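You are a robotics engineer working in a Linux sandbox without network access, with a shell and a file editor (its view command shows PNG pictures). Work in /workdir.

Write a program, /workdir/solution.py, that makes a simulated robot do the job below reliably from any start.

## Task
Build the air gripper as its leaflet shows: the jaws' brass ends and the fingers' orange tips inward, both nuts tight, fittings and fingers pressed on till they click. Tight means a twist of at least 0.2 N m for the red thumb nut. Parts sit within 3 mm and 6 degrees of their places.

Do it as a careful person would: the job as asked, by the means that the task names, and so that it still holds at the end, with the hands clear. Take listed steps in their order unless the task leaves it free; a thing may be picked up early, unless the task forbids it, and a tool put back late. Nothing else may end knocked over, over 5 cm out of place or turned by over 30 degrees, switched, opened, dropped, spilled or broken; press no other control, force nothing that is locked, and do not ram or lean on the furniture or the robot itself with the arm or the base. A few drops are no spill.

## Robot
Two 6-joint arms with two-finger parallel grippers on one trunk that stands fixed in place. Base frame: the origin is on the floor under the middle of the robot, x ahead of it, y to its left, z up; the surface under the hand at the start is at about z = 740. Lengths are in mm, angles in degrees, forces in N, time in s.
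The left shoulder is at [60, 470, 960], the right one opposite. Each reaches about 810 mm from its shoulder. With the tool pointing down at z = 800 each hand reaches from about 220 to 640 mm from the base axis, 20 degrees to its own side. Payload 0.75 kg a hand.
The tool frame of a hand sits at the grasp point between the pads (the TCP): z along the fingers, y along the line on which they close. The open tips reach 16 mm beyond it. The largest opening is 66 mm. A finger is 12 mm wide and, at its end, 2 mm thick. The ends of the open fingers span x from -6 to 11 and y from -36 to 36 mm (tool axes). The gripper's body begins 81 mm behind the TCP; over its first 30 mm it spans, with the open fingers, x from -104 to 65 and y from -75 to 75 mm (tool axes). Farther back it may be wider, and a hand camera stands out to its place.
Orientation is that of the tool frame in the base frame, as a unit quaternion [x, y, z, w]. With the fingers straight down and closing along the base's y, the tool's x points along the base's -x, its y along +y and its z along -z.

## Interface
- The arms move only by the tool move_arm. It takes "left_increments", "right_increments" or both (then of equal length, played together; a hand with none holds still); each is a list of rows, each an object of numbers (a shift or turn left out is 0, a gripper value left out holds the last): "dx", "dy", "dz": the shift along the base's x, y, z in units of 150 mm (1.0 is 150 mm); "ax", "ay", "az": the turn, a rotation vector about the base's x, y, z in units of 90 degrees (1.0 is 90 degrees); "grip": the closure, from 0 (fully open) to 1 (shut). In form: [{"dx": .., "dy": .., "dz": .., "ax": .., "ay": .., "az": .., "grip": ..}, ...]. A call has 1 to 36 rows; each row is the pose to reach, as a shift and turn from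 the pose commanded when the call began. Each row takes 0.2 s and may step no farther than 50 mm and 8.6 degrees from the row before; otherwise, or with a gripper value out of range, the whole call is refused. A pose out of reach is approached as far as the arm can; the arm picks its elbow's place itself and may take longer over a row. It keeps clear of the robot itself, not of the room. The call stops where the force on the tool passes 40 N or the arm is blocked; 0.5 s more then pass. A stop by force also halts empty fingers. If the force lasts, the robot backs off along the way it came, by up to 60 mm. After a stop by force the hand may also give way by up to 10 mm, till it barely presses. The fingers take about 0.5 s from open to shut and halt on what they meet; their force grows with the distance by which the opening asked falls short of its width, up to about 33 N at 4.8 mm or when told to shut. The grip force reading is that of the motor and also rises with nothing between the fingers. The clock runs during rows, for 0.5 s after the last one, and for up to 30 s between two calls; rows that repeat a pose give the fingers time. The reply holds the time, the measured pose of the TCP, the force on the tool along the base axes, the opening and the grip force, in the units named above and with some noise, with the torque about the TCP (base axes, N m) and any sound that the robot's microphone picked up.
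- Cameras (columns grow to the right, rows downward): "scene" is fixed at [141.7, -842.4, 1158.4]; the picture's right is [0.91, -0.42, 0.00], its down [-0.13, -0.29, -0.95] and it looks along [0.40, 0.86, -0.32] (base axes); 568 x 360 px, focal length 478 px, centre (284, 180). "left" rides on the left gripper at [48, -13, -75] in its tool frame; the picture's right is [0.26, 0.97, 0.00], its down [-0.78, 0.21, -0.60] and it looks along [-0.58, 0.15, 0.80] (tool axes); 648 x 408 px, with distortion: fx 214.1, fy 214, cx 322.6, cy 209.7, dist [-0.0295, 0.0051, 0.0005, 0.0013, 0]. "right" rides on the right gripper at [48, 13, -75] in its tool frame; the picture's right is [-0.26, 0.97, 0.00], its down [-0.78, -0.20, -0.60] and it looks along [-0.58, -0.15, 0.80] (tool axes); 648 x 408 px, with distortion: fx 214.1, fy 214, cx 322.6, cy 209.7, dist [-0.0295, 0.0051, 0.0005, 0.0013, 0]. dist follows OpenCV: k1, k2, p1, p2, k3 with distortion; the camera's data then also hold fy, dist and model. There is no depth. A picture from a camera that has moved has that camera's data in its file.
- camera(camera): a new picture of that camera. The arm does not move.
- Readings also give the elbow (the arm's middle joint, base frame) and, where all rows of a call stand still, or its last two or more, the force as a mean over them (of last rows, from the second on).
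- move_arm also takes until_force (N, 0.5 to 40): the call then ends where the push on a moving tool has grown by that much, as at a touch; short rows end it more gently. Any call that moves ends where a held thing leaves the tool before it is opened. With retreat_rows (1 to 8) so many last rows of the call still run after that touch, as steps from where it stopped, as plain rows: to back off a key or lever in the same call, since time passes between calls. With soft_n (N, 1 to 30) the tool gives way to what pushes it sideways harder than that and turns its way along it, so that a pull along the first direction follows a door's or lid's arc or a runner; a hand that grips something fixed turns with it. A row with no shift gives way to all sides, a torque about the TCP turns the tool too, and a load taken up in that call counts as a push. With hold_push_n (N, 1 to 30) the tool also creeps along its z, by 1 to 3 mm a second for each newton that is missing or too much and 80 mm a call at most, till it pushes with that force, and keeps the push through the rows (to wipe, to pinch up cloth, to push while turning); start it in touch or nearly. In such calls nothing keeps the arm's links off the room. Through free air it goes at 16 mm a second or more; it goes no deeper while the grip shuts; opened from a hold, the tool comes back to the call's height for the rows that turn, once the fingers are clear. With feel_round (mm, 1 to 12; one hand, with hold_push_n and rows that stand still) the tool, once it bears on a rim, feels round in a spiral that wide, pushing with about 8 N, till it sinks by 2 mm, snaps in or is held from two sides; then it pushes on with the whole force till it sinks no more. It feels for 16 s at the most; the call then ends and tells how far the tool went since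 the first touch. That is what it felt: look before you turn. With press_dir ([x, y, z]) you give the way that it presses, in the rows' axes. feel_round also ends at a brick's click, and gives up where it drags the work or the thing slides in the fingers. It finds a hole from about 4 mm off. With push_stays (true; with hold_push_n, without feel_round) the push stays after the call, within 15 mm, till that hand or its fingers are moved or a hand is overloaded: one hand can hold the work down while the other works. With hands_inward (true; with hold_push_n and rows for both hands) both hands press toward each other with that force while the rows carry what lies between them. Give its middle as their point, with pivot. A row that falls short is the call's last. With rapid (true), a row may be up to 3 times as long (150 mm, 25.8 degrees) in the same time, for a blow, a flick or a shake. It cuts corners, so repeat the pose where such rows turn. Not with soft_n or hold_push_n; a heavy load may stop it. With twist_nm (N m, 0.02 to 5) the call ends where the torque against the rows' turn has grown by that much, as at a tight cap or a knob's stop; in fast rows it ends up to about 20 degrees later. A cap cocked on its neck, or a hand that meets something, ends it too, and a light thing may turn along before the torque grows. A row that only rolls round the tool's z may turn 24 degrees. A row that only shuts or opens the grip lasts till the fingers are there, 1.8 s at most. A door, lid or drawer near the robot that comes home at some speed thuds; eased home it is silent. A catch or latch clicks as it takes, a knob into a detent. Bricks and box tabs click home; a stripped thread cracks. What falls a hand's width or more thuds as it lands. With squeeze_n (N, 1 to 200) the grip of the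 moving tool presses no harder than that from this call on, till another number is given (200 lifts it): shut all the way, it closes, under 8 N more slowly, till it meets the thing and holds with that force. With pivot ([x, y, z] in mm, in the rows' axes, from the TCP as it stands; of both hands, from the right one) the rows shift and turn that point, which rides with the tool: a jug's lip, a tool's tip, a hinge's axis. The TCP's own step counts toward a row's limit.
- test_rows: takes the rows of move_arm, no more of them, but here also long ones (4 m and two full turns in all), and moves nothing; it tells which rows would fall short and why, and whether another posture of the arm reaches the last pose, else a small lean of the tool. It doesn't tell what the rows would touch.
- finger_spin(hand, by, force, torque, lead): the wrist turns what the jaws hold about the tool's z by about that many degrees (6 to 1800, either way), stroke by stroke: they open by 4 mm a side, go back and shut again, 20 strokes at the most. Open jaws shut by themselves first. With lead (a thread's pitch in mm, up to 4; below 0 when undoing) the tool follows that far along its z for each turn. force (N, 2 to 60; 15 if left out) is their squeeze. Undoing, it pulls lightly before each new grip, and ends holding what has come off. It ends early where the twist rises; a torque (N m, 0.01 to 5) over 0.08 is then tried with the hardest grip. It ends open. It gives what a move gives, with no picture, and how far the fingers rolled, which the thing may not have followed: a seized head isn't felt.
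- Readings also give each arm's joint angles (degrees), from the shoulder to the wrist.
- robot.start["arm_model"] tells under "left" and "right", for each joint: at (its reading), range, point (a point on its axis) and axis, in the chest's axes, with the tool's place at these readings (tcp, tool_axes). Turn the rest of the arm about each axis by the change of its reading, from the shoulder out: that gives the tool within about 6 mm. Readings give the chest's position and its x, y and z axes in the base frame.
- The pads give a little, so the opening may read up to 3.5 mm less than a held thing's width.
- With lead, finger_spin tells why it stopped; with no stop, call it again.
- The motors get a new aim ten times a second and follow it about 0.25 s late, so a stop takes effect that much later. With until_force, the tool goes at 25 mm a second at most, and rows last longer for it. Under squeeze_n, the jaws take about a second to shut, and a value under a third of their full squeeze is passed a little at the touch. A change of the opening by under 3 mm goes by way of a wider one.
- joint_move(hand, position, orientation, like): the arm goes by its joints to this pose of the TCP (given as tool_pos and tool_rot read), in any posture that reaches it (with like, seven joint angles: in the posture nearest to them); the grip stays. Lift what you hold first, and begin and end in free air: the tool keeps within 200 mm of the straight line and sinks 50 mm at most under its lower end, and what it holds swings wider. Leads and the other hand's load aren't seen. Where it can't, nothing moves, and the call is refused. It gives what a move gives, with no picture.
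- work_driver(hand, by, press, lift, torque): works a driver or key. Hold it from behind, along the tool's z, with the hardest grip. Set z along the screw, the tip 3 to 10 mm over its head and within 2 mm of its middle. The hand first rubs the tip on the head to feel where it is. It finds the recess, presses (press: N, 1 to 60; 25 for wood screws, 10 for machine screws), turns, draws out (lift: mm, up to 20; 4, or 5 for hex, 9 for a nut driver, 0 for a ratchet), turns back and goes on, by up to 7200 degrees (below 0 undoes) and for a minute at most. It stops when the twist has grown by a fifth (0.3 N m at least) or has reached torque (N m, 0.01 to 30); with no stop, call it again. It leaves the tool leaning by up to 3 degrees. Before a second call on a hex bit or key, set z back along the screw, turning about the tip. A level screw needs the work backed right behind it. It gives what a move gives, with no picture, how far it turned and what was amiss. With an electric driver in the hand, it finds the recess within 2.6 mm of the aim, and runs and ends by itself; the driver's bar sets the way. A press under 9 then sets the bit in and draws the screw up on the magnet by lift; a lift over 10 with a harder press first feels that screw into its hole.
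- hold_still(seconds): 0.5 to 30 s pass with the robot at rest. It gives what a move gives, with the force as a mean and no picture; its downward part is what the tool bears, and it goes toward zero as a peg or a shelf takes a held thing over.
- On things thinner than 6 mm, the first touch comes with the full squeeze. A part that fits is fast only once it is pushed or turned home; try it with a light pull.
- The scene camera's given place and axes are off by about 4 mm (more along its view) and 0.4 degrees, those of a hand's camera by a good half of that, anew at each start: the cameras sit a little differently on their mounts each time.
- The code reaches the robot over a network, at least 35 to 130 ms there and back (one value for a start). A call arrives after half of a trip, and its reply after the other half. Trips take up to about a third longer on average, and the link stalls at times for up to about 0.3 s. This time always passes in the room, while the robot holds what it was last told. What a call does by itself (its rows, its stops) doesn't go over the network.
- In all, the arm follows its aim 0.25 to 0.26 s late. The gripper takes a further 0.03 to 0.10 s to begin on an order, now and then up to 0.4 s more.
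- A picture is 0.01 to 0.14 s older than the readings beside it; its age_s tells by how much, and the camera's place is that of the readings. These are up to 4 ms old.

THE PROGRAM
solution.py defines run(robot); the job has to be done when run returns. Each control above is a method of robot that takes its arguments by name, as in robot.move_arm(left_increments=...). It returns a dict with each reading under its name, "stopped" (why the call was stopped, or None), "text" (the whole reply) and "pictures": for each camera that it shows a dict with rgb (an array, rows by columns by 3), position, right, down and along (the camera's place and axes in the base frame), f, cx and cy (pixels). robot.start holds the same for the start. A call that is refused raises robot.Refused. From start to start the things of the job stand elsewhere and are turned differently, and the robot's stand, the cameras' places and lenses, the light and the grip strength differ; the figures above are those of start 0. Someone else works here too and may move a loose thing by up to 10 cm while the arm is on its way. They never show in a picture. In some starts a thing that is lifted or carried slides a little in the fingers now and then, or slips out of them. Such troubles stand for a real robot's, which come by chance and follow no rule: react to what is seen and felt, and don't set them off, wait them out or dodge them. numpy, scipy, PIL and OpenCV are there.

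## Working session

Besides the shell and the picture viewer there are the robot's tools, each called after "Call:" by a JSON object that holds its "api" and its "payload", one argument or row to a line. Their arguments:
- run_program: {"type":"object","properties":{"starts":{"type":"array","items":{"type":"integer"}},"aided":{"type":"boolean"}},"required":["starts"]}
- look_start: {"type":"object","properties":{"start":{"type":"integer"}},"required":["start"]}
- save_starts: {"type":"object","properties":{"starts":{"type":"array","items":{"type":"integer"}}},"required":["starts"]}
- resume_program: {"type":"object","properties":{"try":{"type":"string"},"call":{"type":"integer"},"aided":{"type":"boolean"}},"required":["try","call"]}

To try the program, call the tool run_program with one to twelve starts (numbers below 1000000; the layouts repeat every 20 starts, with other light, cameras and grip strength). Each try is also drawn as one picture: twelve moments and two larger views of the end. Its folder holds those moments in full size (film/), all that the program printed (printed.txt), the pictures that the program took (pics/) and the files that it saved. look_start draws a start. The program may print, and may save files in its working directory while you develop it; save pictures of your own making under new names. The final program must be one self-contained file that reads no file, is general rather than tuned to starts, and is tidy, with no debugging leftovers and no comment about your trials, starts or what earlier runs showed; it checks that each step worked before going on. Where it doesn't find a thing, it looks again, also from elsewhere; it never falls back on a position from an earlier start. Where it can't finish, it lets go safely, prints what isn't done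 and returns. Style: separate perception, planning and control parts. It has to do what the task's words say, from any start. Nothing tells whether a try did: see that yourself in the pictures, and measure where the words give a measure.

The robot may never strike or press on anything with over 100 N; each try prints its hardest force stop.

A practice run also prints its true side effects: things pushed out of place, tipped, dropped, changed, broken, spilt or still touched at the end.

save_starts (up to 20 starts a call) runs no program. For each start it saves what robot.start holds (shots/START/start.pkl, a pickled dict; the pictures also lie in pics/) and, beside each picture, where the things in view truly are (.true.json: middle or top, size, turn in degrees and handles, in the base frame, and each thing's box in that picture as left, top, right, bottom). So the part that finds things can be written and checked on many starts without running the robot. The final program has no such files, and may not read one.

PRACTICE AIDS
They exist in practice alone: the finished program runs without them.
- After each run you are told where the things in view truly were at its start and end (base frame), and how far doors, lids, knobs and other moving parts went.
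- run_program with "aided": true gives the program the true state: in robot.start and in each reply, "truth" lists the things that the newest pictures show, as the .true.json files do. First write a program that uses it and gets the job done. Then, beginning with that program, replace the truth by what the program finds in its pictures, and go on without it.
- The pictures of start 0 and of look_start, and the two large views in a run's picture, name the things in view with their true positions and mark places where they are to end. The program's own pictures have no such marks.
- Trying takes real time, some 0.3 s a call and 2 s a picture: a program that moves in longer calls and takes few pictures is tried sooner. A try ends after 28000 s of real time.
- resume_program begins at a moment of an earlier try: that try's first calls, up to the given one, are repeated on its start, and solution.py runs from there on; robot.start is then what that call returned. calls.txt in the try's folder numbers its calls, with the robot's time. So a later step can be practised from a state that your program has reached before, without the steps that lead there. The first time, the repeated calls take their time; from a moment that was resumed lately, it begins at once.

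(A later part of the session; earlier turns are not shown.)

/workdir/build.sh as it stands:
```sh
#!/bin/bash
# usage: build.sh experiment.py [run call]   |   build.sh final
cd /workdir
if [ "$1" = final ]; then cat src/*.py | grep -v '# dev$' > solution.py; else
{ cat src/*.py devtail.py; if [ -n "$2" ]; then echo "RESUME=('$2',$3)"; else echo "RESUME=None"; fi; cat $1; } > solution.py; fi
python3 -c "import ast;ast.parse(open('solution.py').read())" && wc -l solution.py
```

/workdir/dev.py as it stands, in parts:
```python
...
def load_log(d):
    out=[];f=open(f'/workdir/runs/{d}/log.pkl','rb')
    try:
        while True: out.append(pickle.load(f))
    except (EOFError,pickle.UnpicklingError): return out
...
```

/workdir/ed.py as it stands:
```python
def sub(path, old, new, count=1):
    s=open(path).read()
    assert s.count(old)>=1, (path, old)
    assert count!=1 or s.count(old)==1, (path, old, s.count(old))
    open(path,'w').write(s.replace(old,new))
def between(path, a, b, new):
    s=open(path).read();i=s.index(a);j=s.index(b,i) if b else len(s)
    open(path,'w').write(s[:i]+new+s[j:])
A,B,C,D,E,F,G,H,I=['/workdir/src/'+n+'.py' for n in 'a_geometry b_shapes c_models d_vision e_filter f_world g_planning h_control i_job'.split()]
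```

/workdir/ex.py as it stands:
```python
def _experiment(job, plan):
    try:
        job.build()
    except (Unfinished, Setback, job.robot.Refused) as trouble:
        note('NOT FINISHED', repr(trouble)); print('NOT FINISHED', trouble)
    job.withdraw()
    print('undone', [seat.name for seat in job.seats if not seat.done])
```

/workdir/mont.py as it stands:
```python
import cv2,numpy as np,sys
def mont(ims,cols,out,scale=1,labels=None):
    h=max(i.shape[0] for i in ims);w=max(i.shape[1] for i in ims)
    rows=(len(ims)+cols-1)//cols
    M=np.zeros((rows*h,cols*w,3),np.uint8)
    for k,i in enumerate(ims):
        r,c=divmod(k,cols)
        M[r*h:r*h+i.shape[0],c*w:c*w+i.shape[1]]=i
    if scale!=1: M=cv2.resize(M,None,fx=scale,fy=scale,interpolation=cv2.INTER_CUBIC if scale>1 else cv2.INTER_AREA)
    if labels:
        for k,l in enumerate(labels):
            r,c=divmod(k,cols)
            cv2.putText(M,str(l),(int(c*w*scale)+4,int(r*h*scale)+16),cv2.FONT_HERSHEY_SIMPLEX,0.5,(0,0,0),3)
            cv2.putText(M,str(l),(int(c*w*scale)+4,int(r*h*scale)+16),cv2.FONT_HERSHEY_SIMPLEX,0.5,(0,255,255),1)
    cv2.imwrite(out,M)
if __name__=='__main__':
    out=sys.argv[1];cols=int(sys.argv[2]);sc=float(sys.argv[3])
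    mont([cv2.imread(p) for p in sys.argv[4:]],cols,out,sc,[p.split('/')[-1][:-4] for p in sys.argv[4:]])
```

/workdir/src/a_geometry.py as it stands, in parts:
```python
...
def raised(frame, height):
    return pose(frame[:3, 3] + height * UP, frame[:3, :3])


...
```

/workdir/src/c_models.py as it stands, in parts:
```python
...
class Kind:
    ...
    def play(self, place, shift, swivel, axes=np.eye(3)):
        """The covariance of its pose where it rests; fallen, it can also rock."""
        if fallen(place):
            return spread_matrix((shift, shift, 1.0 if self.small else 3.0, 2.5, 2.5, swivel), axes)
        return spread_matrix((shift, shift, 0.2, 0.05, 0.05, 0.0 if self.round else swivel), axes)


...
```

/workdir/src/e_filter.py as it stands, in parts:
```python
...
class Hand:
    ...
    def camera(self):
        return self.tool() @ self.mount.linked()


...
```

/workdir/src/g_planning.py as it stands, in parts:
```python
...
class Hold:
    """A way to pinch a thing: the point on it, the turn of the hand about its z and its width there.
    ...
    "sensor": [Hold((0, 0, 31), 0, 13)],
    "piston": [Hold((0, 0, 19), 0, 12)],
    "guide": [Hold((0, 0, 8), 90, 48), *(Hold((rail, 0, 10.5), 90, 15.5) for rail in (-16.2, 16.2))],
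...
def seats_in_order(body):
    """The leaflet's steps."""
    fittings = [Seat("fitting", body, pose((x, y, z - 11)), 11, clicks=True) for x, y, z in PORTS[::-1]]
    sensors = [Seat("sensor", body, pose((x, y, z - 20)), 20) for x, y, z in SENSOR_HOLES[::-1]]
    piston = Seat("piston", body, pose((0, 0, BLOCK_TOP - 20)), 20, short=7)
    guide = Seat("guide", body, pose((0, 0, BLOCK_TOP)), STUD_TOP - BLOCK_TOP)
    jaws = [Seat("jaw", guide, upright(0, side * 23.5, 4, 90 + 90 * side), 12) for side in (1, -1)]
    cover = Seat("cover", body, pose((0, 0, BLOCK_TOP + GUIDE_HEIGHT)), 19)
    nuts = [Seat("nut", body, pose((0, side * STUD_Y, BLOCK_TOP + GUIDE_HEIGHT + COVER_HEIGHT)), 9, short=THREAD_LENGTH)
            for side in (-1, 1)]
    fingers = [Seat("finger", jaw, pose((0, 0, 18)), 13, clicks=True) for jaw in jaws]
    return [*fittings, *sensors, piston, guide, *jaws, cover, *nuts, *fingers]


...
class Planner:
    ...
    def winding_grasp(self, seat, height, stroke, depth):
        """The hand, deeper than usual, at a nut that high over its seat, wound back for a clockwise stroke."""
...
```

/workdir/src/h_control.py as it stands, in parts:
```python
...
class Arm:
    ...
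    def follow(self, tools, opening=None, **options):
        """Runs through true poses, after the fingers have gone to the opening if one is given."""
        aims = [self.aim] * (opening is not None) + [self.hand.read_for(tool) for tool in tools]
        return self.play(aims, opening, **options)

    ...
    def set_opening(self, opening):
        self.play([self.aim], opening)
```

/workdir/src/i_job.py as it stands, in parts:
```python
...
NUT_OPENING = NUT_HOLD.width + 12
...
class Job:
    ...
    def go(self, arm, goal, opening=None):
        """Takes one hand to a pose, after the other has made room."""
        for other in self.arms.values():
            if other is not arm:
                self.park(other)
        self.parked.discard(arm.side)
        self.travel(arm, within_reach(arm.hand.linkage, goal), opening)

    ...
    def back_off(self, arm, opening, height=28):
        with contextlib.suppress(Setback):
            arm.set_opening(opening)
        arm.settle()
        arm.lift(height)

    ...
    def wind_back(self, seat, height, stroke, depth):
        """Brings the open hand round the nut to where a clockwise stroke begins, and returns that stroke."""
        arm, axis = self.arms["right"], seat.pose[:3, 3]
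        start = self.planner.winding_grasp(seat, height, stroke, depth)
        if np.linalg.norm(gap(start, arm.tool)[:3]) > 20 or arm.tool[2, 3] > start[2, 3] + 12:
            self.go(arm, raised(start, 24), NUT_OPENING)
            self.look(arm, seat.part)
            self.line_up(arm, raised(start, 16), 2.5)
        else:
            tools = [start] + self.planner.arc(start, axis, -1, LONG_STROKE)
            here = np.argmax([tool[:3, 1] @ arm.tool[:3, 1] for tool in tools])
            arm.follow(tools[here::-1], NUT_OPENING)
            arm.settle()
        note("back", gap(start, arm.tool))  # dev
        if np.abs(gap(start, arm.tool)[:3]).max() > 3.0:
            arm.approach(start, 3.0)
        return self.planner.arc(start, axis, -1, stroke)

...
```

View /workdir/v/a.png

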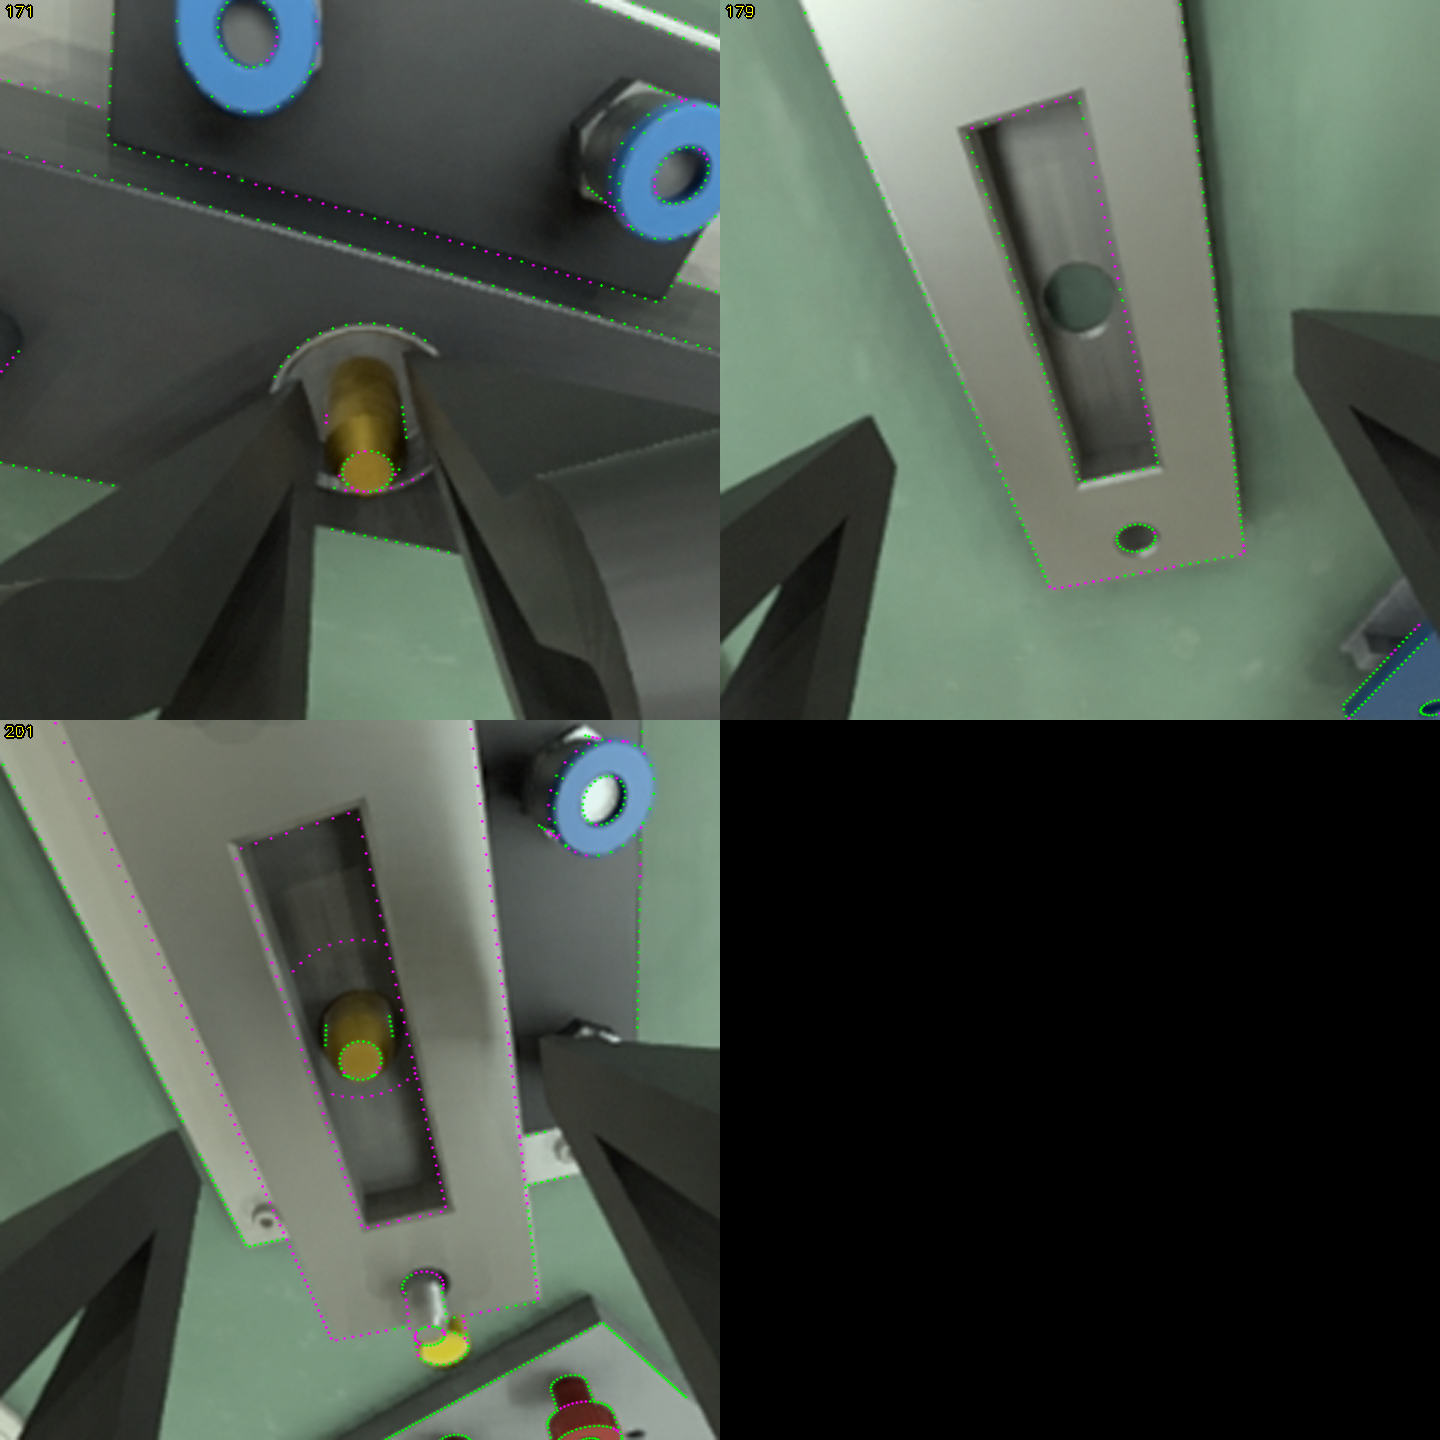

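```bash
cd /workdir && cat > t54.py <<'E'
from dev import *
n=0;sh=[]
for run in sorted(glob.glob('runs/034_*'))+sorted(glob.glob('runs/033_*'))+sorted(glob.glob('runs/029_*')):
    L=load_log(run[5:]); last={'left':66,'right':66}
    for e in L[1:]:
        for s in last:
            inc=e[1].get(s+'_increments')
            if not inc: continue
            o=66*(1-inc[-1]['grip']); w=e[2][s+'_grip_width']
            if len(inc)==1 and o>last[s]:
                sh.append(o-w)
                if o-w>1.2: print(run,e[3],round(o,1),w,e[2][s+'_tool_pos'])
            last[s]=o
print(len(sh),np.percentile(sh,[0,50,99]))
E
python3 t54.py; for r in runs/034_* runs/033_*; do grep -B9 "SEATED piston" $r/notes.txt | grep "sunk to -3" | tail -1; done; grep -h -A22 -m1 "PLAN sensor.*seat" runs/034_*/notes.txt | grep "PLAN sensor\|sunk to -3\|STIR"
```

```text
runs/034_start466 422 37.0 5.1 [527.5, -67.9, 859.1]
runs/034_start471 169 20.0 14.1 [524.7, -122.0, 810.5]
runs/029_start426 162 20.0 18.7 [528.9, -123.7, 810.9]
runs/029_start432 170 20.0 17.6 [525.9, -119.2, 812.6]
788 [-2.1  0.1  0.8]
[181 282s] sunk to -3.0 [-1.3  0.1 -3.7 -0.4  0.   0.2] [-3.3 -2.1  2.4]
[171 270s] sunk to -3.0 [ 0.1  0.3 -1.6  0.1  0.5  0.3] [3.5 1.6 3.1]
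[142 206s] sunk to -3.0 [-0.5  0.3 -1.8 -0.4  0.2  0.1] [2.1 1.3 2.9]
[199 326s] sunk to -3.0 [-0.5  0.1 -2.9  0.1  0.3 -0.3] [0.7 0.6 3.7]
[141 221s] sunk to -3.0 [-0.1  0.2 -0.9 -0.3  0.1  0.1] [1.7 2.3 4.5]
[229 377s] sunk to -3.0 [-0.8  0.8 -1.4 -0.3  0.5 -0. ] [3.7 2.8 3.2]
[168 257s] sunk to -3.0 [ 0.2  0.2  0.  -0.1  0.5  0. ] [4.3 3.5 4.1]
[168 260s] sunk to -3.0 [-0.4 -0.5 -2.4 -0.2  0.2  0.1] [2.4 2.1 2.2]
[206 321s] sunk to -3.0 [-0.9  0.3 -4.2 -0.3  0.3  0.4] [2.2 2.4 2.9]
[170 269s] sunk to -3.0 [-0.7  0.4 -1.8 -0.1  0.7  0.2] [3.5 4.  3.7]
[126 176s] sunk to -3.0 [-0.8 -0.2 -1.4 -0.1  0.2 -0. ] [1.8 0.7 3.2]
[180 296s] sunk to -3.0 [-0.1  0.2 -2.2 -0.1 -0.2  0.5] [3.3 2.4 3.6]
[179 277s] sunk to -3.0 [-0.4  0.  -1.7 -0.3 -0.3  0.1] [-0.6  0.2  2. ]
[182 292s] sunk to -3.0 [-2.3 -0.6 -3.4 -0.6  0.6  0.2] [3.5 3.1 2.9]
[119 168s] sunk to -3.0 [-0.7  0.7 -4.  -0.4  0.1  0.2] [2.6 1.  3.6]
[182 282s] sunk to -3.0 [ 0.4 -0.4 -0.6 -0.   0.1 -0.1] [3.  0.2 2.6]
[162 244s] sunk to -3.0 [-0.1  0.3 -2.1 -0.4 -0.1 -0.1] [2.7 1.8 3.4]
[182 290s] sunk to -3.0 [-0.1  0.6 -0.5  0.3  0.1  0.3] [-2.6 -1.5  3.3]
[156 244s] sunk to -3.0 [-0.3 -0.1 -0.7 -0.3 -0.3  0. ] [-1.1 -0.8  2.5]
[160 245s] sunk to -3.0 [-0.4 -0.1 -0.8  0.1  0.2  0. ] [-3.  -0.8  3.6]
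[172 260s] sunk to -3.0 [-0.8 -0.2 -0.5  0.   0.1 -0.4] [3.4 2.8 2. ]
[177 293s] sunk to -3.0 [-1.4 -0.2 -2.4 -0.2  0.  -0.2] [1.7 2.1 3.3]
[181 279s] sunk to -3.0 [-1.2  0.  -0.8  0.3  0.3  0.1] [-3.4 -2.8  1.4]
[186 279s] sunk to -3.0 [-0.   0.7 -1.5 -0.   0.3  0. ] [1.2 0.  3.2]
[91 145s] PLAN sensor right lean 20  yaw -120 seat 37
[89 147s] PLAN sensor right lean 24  yaw -120 seat 42
[106 171s] sunk to -3.0 [ 0.5 -0.8 -2.7 -0.4  0.3  0.3] [2.8 1.5 4.3]
[63 91s] PLAN sensor right lean 28  yaw -122 seat 40
[79 112s] sunk to -3.0 [ 0.2  0.1 -3.6 -0.6 -0.3 -0.1] [2.7 1.3 6.4]
[107 180s] PLAN sensor right lean -28  yaw 180 seat 43
[125 206s] sunk to -3.0 [-0.  -0.2 -2.3 -0.3 -0.   0.1] [ 1.6 -0.2  4.5]
[61 95s] PLAN sensor right lean -24  yaw -165 seat 43
[78 121s] sunk to -3.0 [ 0.1  0.2 -2.5 -0.2  0.2  0.4] [1.4 1.5 3.8]
[99 156s] PLAN sensor right lean 24  yaw -120 seat 39
[115 180s] STIRRED [ 1.5  0.1 -0.4 -0.2  0.   0. ] [ 3.4  3.6 -3.7]
[118 184s] sunk to -3.0 [ 0.9 -0.2 -2.7 -0.2 -0.2  0.3] [4.9 2.8 6.9]
[84 132s] PLAN sensor right lean -28  yaw 180 seat 44
[101 157s] sunk to -3.0 [ 0.3  0.5 -2.9 -0.4  0.3  0.6] [3.6 2.6 4.9]
[75 117s] PLAN sensor right lean 24  yaw -120 seat 41
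[92 141s] sunk to -3.0 [-0.  -0.5 -3.5 -0.2 -0.2  0.3] [-1.5 -2.5  8.6]
[101 162s] PLAN sensor right lean 20  yaw -120 seat 33
[105 173s] PLAN sensor right lean 20  yaw -120 seat 34
[78 125s] PLAN sensor right lean 20  yaw -120 seat 32
[96 150s] sunk to -3.0 [ 0.1 -0.7 -2.5 -0.4  0.4  0.3] [5.2 4.  8. ]
[59 79s] PLAN sensor right lean 28  yaw -118 seat 37
[74 102s] STIRRED [ 0.  -1.5 -2.5  0.1 -0.1 -0.2] [ 5.4  4.3 -3. ]
[76 103s] sunk to -3.0 [ 0.4 -0.7 -3.6 -0.2 -0.   0. ] [2.2 1.8 3.4]
[97 159s] PLAN sensor right lean -28  yaw -60 seat 45
[115 193s] sunk to -3.0 [ 0.6  0.2 -2.1 -0.5  0.5  0.3] [4.4 2.3 4.2]
```

```bash
cd /workdir && awk -F'[][ ]' '$2>=395 && $2<=462' runs/034_start466/notes.txt | cut -c1-200; cat > t55.py <<'E'
from dev import *
L=load_log('034_start466')
for e in L[1:]:
    if 417<=e[3]<=428:
        r=e[2]; inc=e[1].get('right_increments')
        print(e[3],r['time'],r['right_tool_pos'],r['right_ft_force'],r['right_torque'],r['right_grip_width'],r['right_grasp_force'],len(inc),{k:round(v*(150 if k[0]=='d' else 90 if k[0]=='a' else 1),2) for k,v in inc[-1].items()},r['stopped'])
E
python3 t55.py
```

```text
[395 771s] back [ 1.4  0.9  5.  -0.  -0.5 -0.7]
[409 782s] wrenched 0.20 0.12 0.07 0.03 0.08 0.22 0.23 0.33 0.23 0.21 0.12 0.07 [-10.6 -11.8   3.7] 24.6 [-0.4 -0.6 -1.6  1.2  1.1 -0.9] 
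[410 785s] back [ 0.8 -0.3  2.5 -0.5 -0.3  0.3]
[417 790s] wrenched 0.23 0.28 0.38 0.42 0.46 0.51 [ 11.    8.9 -10.6] 23.2 [-0.1 -0.5  3.9  1.6  1.  -3.2] 
[418 792s]    !! move_arm  right hand out of reach, approached as far as the arm can: row 1 (row 1: the arm can't take that pose from this posture; short by 0.0 mm and 3.0 degrees)
[418 792s] back [ 0.4 -0.8  3.9  1.2  1.2 21. ]
[421 798s] SETBACK in tighten the fingers don't hold the part
[425 806s]    look right jaw 0.45; cover 0.47
[426 808s] lined up [ 0.3  0.7  2.6  0.5  0.2 -0.1]
[426 808s] back [  0.3   0.7 -13.4   0.5   0.2  -0.1]
[440 820s] wrenched 0.00 0.12 0.22 0.27 0.20 0.17 0.10 0.03 0.06 0.16 0.29 0.27 [-11.3 -11.4   0.7] 24.5 [-0.9 -1.  -0.5  2.1  0.8 -2.3] 
[441 823s] back [-0.3  0.8  0.8 -0.1 -0.1  0.1]
[454 833s] wrenched -0.02 0.10 0.23 0.22 0.22 0.18 0.13 0.06 0.03 0.09 0.29 0.27 [-12.6 -12.    0.2] 24.4 [-0.4 -0.6  0.6  2.   0.7 -2.2] 
[456 836s] TIGHT 4 -0.11 
[457 836s]    look right jaw 0.45; cover 0.47
[457 836s] rise nut 0.56 [ 0.4  0.1 -0.2 -0.  -0.6 -0. ]
[457 836s] PLAN finger right lean 10  yaw -177 (array([ 397.2, -235.1]), 0) 13
[459 841s]    look right finger 0.53; rest MISS
[459 841s]    sight finger 0.55 
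[460 843s] lined up [ 0.9 -0.7  1.4 -0.1 -0.3 -0. ]
[461 844s] at take, off [ 0.2 -0.1 -0.7  0.1 -0.2 -0. ]
[462 845s] closed 29.5 28.2 [ 0.   0.3  1.   0.2 -0.  -0.1]
417 790.5 [525.7, -71.3, 837.5] [11.0, 8.9, -10.6] [0.22, -0.05, 0.56] 23.2 27.9 1 {'dx': 0.06, 'dy': -0.02, 'dz': 0.05, 'ax': -0.05, 'ay': -0.13, 'az': -4.05, 'grip': 1.0} None
418 792.4 [525.6, -71.2, 837.5] [3.6, 3.2, 1.6] [-0.12, 0.01, -0.01] 37.3 0.0 5 {'dx': -1.52, 'dy': -1.83, 'dz': -18.15, 'ax': -0.09, 'ay': 2.36, 'az': 24.22, 'grip': 0.44} None
419 795.9 [526.7, -69.6, 863.3] [-7.8, -6.1, 1.1] [-0.14, 0.1, 0.03] 37.3 0.1 15 {'dx': -0.29, 'dy': -0.2, 'dz': 3.9, 'ax': 2.16, 'ay': 2.14, 'az': 21.26, 'grip': 0.44} None
420 796.9 [526.8, -69.5, 863.3] [-10.0, -8.4, 0.4] [0.13, -0.17, -0.05] 0.0 20.1 1 {'dx': 0.0, 'dy': 0.0, 'dz': 0.0, 'ax': 0.0, 'ay': 0.0, 'az': 0.0, 'grip': 1.0} None
421 797.6 [527.2, -70.0, 858.0] [0.8, -0.2, 16.9] [-0.04, 0.14, 0.08] 0.0 20.3 1 {'dx': -3.56, 'dy': -2.82, 'dz': -25.42, 'ax': -1.4, 'ay': -0.29, 'az': -4.0, 'grip': 1.0} None
422 803.2 [527.5, -67.9, 859.1] [2.4, 1.5, 16.6] [-0.1, 0.19, 0.02] 5.1 0.0 1 {'dx': 0.0, 'dy': 0.0, 'dz': 0.0, 'ax': 0.0, 'ay': 0.0, 'az': 0.0, 'grip': 0.44} None
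423 804.7 [523.6, -70.9, 870.1] [2.3, 2.0, -5.0] [0.16, -0.11, 0.02] 37.0 0.0 5 {'dx': 3.71, 'dy': 2.84, 'dz': 53.07, 'ax': 1.48, 'ay': -1.86, 'az': -0.05, 'grip': 0.44} None
424 806.4 [527.0, -73.6, 867.3] [2.0, 1.8, 2.8] [-0.2, 0.14, 0.04] 37.0 0.1 5 {'dx': -1.52, 'dy': -4.25, 'dz': -29.6, 'ax': -0.98, 'ay': 2.31, 'az': 3.85, 'grip': 0.44} None
426 808.2 [524.8, -72.6, 855.0] [0.0, -0.6, 2.9] [-0.02, 0.13, 0.01] 37.0 0.0 4 {'dx': -2.63, 'dy': 2.01, 'dz': -9.86, 'ax': -0.84, 'ay': -0.36, 'az': 0.83, 'grip': 0.44} None
427 809.8 [523.7, -70.8, 842.8] [1.7, 2.5, 3.0] [-0.18, 0.12, 0.01] 37.0 0.0 5 {'dx': 0.5, 'dy': 0.12, 'dz': -13.23, 'ax': 0.84, 'ay': 0.49, 'az': -0.42, 'grip': 0.44} None
428 810.8 [525.1, -71.8, 842.3] [-10.6, -8.1, 0.1] [0.08, -0.36, -0.07] 24.4 28.0 1 {'dx': 0.0, 'dy': 0.0, 'dz': 0.0, 'ax': 0.0, 'ay': 0.0, 'az': 0.0, 'grip': 1.0} None
```

```bash
cd /workdir && grep -h -A2 "out of reach" runs/03[1-4]_*/notes.txt runs/029_*/notes.txt | cut -c1-210 | head -70; grep -h "out of reach" runs/03[1-4]_*/notes.txt runs/02*/notes.txt | sed 's/.*can: //; s/[0-9.]* mm/N mm/g; s/[0-9.]* degrees/N degrees/g' | sort | uniq -c | sort -rn | head
```

```text
[69 148s]    !! move_arm  right hand out of reach, approached as far as the arm can: row 13 (row 13: joint 5 at its end (1 is at the shoulder); short by 8.0 mm and 0.0 degrees)
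[69 148s] DROP [ 336.7 -157.1  809. ]
[70 149s] LOST piston [ 336.8 -156.3  808.5]
--
[79 166s]    !! move_arm  right hand out of reach, approached as far as the arm can: row 16 (row 16: joint 5 at its end (1 is at the shoulder); short by 7.0 mm and 0.0 degrees)
[79 166s] DROP [ 343.5 -157.   810.3]
[80 167s] LOST piston [ 343.8 -157.1  810.3]
--
[19 42s]    !! move_arm  left hand out of reach, approached as far as the arm can: row 25 (row 25: joint 2 at its end (1 is at the shoulder); short by 6.0 mm and 0.0 degrees)
[19 42s] DROP [328.4  74.5 823. ]
[20 44s] LOST piston [328.6  74.7 821.9]
--
[97 224s]    !! move_arm  right hand out of reach, approached as far as the arm can: row 15 (row 15: joint 5 at its end (1 is at the shoulder); short by 12.0 mm and 0.0 degrees)
[97 224s] DROP [ 337.1 -164.7  827.9]
[98 226s] LOST piston [ 337.  -164.6  828. ]
--
[395 694s]    !! move_arm  right hand out of reach, approached as far as the arm can: row 1 (row 1: the arm can't take that pose from this posture; short by 0.0 mm and 3.0 degrees)
[395 694s] back [ 0.7  0.4 -1.8  0.8  0.4 45.4]
[408 705s] wrenched -0.09 0.10 0.11 0.17 0.19 0.23 0.29 0.33 0.40 0.46 0.49 0.56 [ 3.3  2.9 11.3] 24.2 [-0.5  0.1 -0.3 -0.1  0.6 -3.3] 
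[409 707s]    !! move_arm  right hand out of reach, approached as far as the arm can: row 1 (row 1: the arm can't take that pose from this posture; short by 0.0 mm and 4.0 degrees)
[409 707s] back [-0.5  0.5 -0.5 -0.3  0.3 44.2]
[422 718s] wrenched -0.08 0.08 0.12 0.16 0.20 0.27 0.23 0.32 0.35 0.46 0.48 0.50 [-2.8 -2.6  7.6] 24.4 [-0.1  0.1 -0.2  0.5  0.1 -3.5] 
[423 720s]    !! move_arm  right hand out of reach, approached as far as the arm can: row 1 (row 1: the arm can't take that pose from this posture; short by 0.0 mm and 4.0 degrees)
[423 720s] back [-0.   0.4 -0.2  0.3  0.3 44.3]
[435 730s] wrenched -0.08 0.10 0.14 0.10 0.21 0.24 0.24 0.35 0.41 0.46 0.53 [-8.7 -5.6  4.3] 23.9 [-0.2  0.2  0.9 -0.6 -0.1 -7. ] 
[436 732s]    !! move_arm  right hand out of reach, approached as far as the arm can: row 1 (row 1: the arm can't take that pose from this posture; short by 0.0 mm and 4.0 degrees)
[437 734s] TIGHT 4 0.03 
[438 734s]    look right jaw 0.37; cover 0.47
--
[305 539s]    !! move_arm  right hand out of reach, approached as far as the arm can: row 1 (row 1: the arm can't take that pose from this posture; short by 0.0 mm and 4.0 degrees)
[305 539s] back [ 1.3  0.4  2.9  1.   0.5 20. ]
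[310 543s] wrenched -0.31 0.32 0.44 0.52 [-16.7 -11.   -4.8] 22.9 [ 0.8  0.2  3.1  0.7 -2.3 -3.1] 
[311 545s]    !! move_arm  right hand out of reach, approached as far as the arm can: row 1 (row 1: the arm can't take that pose from this posture; short by 0.0 mm and 4.0 degrees)
[311 545s] back [ 0.1  1.1  3.   1.2 -2.  13.2]
[316 549s] wrenched -0.38 0.26 0.48 0.55 [-1.2 -1.6 -8.9] 22.6 [ 0.2 -0.4  3.4  0.7 -0.8 -3.9] 
[317 550s]    !! move_arm  right hand out of reach, approached as far as the arm can: row 1 (row 1: the arm can't take that pose from this posture; short by 0.0 mm and 4.0 degrees)
[317 550s] back [-0.4  0.4  3.3  1.  -0.6 12.3]
[331 563s] wrenched 0.07 0.00 0.16 0.32 0.42 0.31 0.25 0.13 0.06 0.06 0.18 0.30 [-0.5 -0.4  1.3] 24.4 [-0.6 -0.7 -6.9  0.7  0.6 -2.5] 
--
[418 792s]    !! move_arm  right hand out of reach, approached as far as the arm can: row 1 (row 1: the arm can't take that pose from this posture; short by 0.0 mm and 3.0 degrees)
[418 792s] back [ 0.4 -0.8  3.9  1.2  1.2 21. ]
[421 798s] SETBACK in tighten the fingers don't hold the part
--
[353 621s]    !! move_arm  right hand out of reach, approached as far as the arm can: row 1 (row 1: the arm can't take that pose from this posture; short by 0.0 mm and 3.0 degrees)
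[353 621s] back [ 0.4  1.9 -0.7  0.6 -0.3  4.6]
[356 623s] wrenched 0.03 0.53 [4.8 1.9 5.3] 24.6 [ 0.4  1.5 -0.4 -0.1 -0.1 -2.8] 
--
[466 886s]    !! move_arm  right hand out of reach, approached as far as the arm can: row 1 (row 1: the arm can't take that pose from this posture; short by 0.0 mm and 4.0 degrees)
[466 886s] back [ 7.2  0.8  3.   3.2  1.1 43.9]
[480 903s] wrenched -0.04 -0.00 0.15 0.32 0.32 0.29 0.14 0.13 0.07 0.13 0.25 0.37 [-15.2 -14.6   2.7] 24.4 [ 1.5  0.5 -2.3  2.7  0.7 -2.7] 
--
[354 637s]    !! move_arm  right hand out of reach, approached as far as the arm can: row 1 (row 1: the arm can't take that pose from this posture; short by 0.0 mm and 3.0 degrees)
[354 637s] back [ 1.6  0.7  2.7  1.   0.2 20.7]
[359 641s] wrenched -0.24 0.36 0.43 0.52 [-3.7 -2.5 -7.6] 22.7 [ 0.8  0.1  3.  -0.5 -0.5 -2.9] 
--
[368 652s]    !! move_arm  right hand out of reach, approached as far as the arm can: row 1 (row 1: the arm can't take that pose from this posture; short by 0.0 mm and 3.0 degrees)
[369 653s] TIGHT 4 0.03 
[370 653s]    look right jaw 0.37; cover 0.39
--
[342 594s]    !! move_arm  right hand out of reach, approached as far as the arm can: row 1 (row 1: the arm can't take that pose from this posture; short by 0.0 mm and 5.0 degrees)
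[342 594s] back [ 6.3  1.6  0.6  1.7 -0.2 44.2]
[356 610s] wrenched 0.08 0.05 0.11 0.27 0.50 0.40 0.29 0.19 0.08 0.18 0.27 0.32 [-3.5 -1.4 -8.5] 24.1 [ 2.5  0.2 -0.8  1.9  0.2 -2.4] 
--
[374 631s]    !! move_arm  right hand out of reach, approached as far as the arm can: row 1 (row 1: the arm can't take that pose from this posture; short by 0.0 mm and 4.0 degrees)
[375 632s] TIGHT 4 0.05 
[376 632s]    look right jaw 0.61; cover 0.45
--
[347 624s]    !! move_arm  right hand out of reach, approached as far as the arm can: row 1 (row 1: the arm can't take that pose from this posture; short by 0.0 mm and 4.0 degrees)
[347 624s] back [ 1.6  1.8  4.3  1.2 -0.5 12.2]
[361 638s] wrenched 0.23 0.41 0.33 0.28 0.17 0.20 0.11 0.20 0.33 0.46 0.32 0.26 [-10.7  -7.4   1.1] 24.9 [-1.4 -0.5 -7.7  0.6  0.9 -2.1] 
     27 row 1 (row 1: the arm can't take that pose from this posture; short by N mm and N degrees)
      1 row 25 (row 25: joint 2 at its end (1 is at the shoulder); short by N mm and N degrees)
      1 row 16 (row 16: joint 5 at its end (1 is at the shoulder); short by N mm and N degrees)
      1 row 15 (row 15: joint 5 at its end (1 is at the shoulder); short by N mm and N degrees)
      1 row 13 (row 13: joint 5 at its end (1 is at the shoulder); short by N mm and N degrees)
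```

```bash
cd /workdir && python3 - <<'E'
from ed import *
sub(G,'"piston": [Hold((0, 0, 19), 0, 12)],','"piston": [Hold((0, 0, 20.5), 0, 12)],')
sub(G,'20, short=7)','20, short=8)')
sub(H,'''        self.play([self.aim], opening)
''','''        self.play([self.aim], opening)

    def release(self, opening):
        """Opens the fingers. Where something is in their way they give in, so that they don't wedge."""
        self.set_opening(opening)
        if self.hand.width < self.opening - 2:
            self.set_opening(self.hand.width)
''')
sub(I,'''        with contextlib.suppress(Setback):
            arm.set_opening(opening)
''','''        with contextlib.suppress(Setback):
            arm.release(opening)
''')
sub(I,'''        start = self.planner.winding_grasp(seat, height, stroke, depth)
''','''        start = self.planner.winding_grasp(seat, height, stroke, depth)
        arm.set_opening(NUT_OPENING)
''')
sub(I,'self.go(arm, raised(start, 24), NUT_OPENING)','self.go(arm, raised(start, 24))')
sub(I,'arm.follow(tools[here::-1], NUT_OPENING)','arm.follow(tools[here::-1])')
E
cat > solution.py <<'E'
def run(robot):
    w=robot.start['right_grip_width']; print(w)
    r=robot.move_arm(right_increments=[dict(grip=1-w/66)]); print(r['time'],r['right_grip_width'],r['right_grasp_force'],r['stopped'])
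    r=robot.move_arm(right_increments=[dict(dx=5/150*k/5,dy=4/150*k/5,dz=(20+6*k)/150,ax=1.5/90,ay=-1.85/90) for k in range(1,6)]); print(r['time'],r['right_tool_pos'],r['right_grip_width'],r['stopped'])
    robot.camera(camera='right')
E
```

```text
(no output)
```

Call:
{"api": "resume_program", "payload": {
  "try": "034_start471",
  "call": 169
}}

```text
start 471: the program ran to its end; ended at 265 s after 3 calls; force stops 1, the hardest at 40 N; side effects: grip piston is still touched; picture: runs/035_start471/film.png
truly, at the start (base frame, mm): gripper piston middle [562.0, 173.0, 773.0], turned 120.0 degrees; jaw guide middle [329.0, -251.0, 748.0], turned -78.0 degrees; blue cover plate middle [449.0, -331.0, 754.0], turned -106.0 degrees; sliding jaw middle [637.0, -226.0, 755.0], turned 100.0 degrees; yellow sensor middle [431.0, 162.0, 766.0], turned 120.0 degrees; sliding jaw middle [536.0, -356.0, 755.0], turned -58.0 degrees; yellow sensor middle [483.0, 191.0, 766.0], turned 120.0 degrees; gripper finger middle [619.0, -301.0, 766.0], turned -80.0 degrees; air fitting middle [458.0, 114.0, 761.0], turned 120.0 degrees; red thumb nut middle [485.0, 66.0, 769.0], turned 120.0 degrees; gripper finger middle [552.0, -272.0, 766.0], turned 71.0 degrees; air fitting middle [510.0, 144.0, 761.0], turned 120.0 degrees; red thumb nut middle [537.0, 96.0, 769.0], turned 120.0 degrees; kit board middle [510.0, 144.0, 752.0], turned -60.0 degrees; plate rest middle [449.0, -331.0, 746.0], turned -106.0 degrees
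truly, at the end (base frame, mm): gripper piston middle [525.0, -120.0, 795.0], turned 59.0 degrees; jaw guide middle [329.0, -251.0, 748.0], turned -78.0 degrees; blue cover plate middle [449.0, -331.0, 754.0], turned -106.0 degrees; sliding jaw middle [637.0, -226.0, 755.0], turned 100.0 degrees; yellow sensor middle [525.0, -202.0, 788.0], turned 120.0 degrees; sliding jaw middle [536.0, -356.0, 755.0], turned -58.0 degrees; yellow sensor middle [525.0, -38.0, 788.0], turned -1.0 degrees; gripper finger middle [619.0, -301.0, 766.0], turned -80.0 degrees; air fitting middle [482.0, -95.0, 787.0], turned 59.0 degrees; red thumb nut middle [484.0, 68.0, 769.0], turned 120.0 degrees; gripper finger middle [552.0, -272.0, 766.0], turned 71.0 degrees; air fitting middle [482.0, -145.0, 787.0], turned 45.0 degrees; red thumb nut middle [536.0, 98.0, 769.0], turned 120.0 degrees; plate rest middle [449.0, -331.0, 746.0], turned -106.0 degrees; kit board middle [509.0, 146.0, 752.0], turned -60.0 degrees; gripper leaflet middle [824.0, -120.0, 873.0], turned -90.0 degrees
14.1
263.6 14.0 0.0 None
264.7 [524.6, -122.2, 810.5] 14.2 stopped in row 4 (right hand): the force on the tool passed its limit at 40 N (the readings are from after the stop); the commanded pose is now the measured one
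```

```bash
cd /workdir && sed -i 's|grip=1-w/66|grip=1-(w-2)/66|' solution.py
```

```text
(no output)
```

Call:
{"api": "resume_program", "payload": {
  "try": "034_start471",
  "call": 169
}}

```text
start 471: the program ran to its end; ended at 266 s after 3 calls; force stops 0; side effects: none; picture: runs/036_start471/film.png
truly, at the start (base frame, mm): gripper piston middle [562.0, 173.0, 773.0], turned 120.0 degrees; jaw guide middle [329.0, -251.0, 748.0], turned -78.0 degrees; blue cover plate middle [449.0, -331.0, 754.0], turned -106.0 degrees; sliding jaw middle [637.0, -226.0, 755.0], turned 100.0 degrees; yellow sensor middle [431.0, 162.0, 766.0], turned 120.0 degrees; sliding jaw middle [536.0, -356.0, 755.0], turned -58.0 degrees; yellow sensor middle [483.0, 191.0, 766.0], turned 120.0 degrees; gripper finger middle [619.0, -301.0, 766.0], turned -80.0 degrees; air fitting middle [458.0, 114.0, 761.0], turned 120.0 degrees; red thumb nut middle [485.0, 66.0, 769.0], turned 120.0 degrees; gripper finger middle [552.0, -272.0, 766.0], turned 71.0 degrees; air fitting middle [510.0, 144.0, 761.0], turned 120.0 degrees; red thumb nut middle [537.0, 96.0, 769.0], turned 120.0 degrees; kit board middle [510.0, 144.0, 752.0], turned -60.0 degrees; plate rest middle [449.0, -331.0, 746.0], turned -106.0 degrees
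truly, at the end (base frame, mm): gripper piston middle [525.0, -120.0, 795.0], turned 55.0 degrees; jaw guide middle [329.0, -251.0, 748.0], turned -78.0 degrees; blue cover plate middle [449.0, -331.0, 754.0], turned -106.0 degrees; sliding jaw middle [637.0, -226.0, 755.0], turned 100.0 degrees; yellow sensor middle [525.0, -202.0, 788.0], turned 120.0 degrees; yellow sensor middle [525.0, -38.0, 788.0], turned -1.0 degrees; gripper finger middle [619.0, -301.0, 766.0], turned -80.0 degrees; air fitting middle [482.0, -95.0, 787.0], turned 59.0 degrees; red thumb nut middle [484.0, 68.0, 769.0], turned 120.0 degrees; gripper finger middle [552.0, -272.0, 766.0], turned 71.0 degrees; air fitting middle [482.0, -145.0, 787.0], turned 45.0 degrees; red thumb nut middle [536.0, 98.0, 769.0], turned 120.0 degrees; plate rest middle [449.0, -331.0, 746.0], turned -106.0 degrees; kit board middle [509.0, 146.0, 752.0], turned -60.0 degrees; gripper leaflet middle [824.0, -120.0, 873.0], turned -90.0 degrees; steel shaft middle [480.0, -531.0, 760.0], turned -90.0 degrees
14.1
264.0 12.4 0.0 None
265.6 [523.1, -122.3, 839.4] 11.7 None
```

```bash
cd /workdir && python3 - <<'E'
from ed import *
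sub(H,'''they give in, so that they don't wedge."""''','''they draw back a little, so that they don't wedge."""''')
sub(H,'self.set_opening(self.hand.width)','self.set_opening(self.hand.width - 2)')
E
./build.sh ex.py; cp -r src old/src_037
```

```text
2483 solution.py
```

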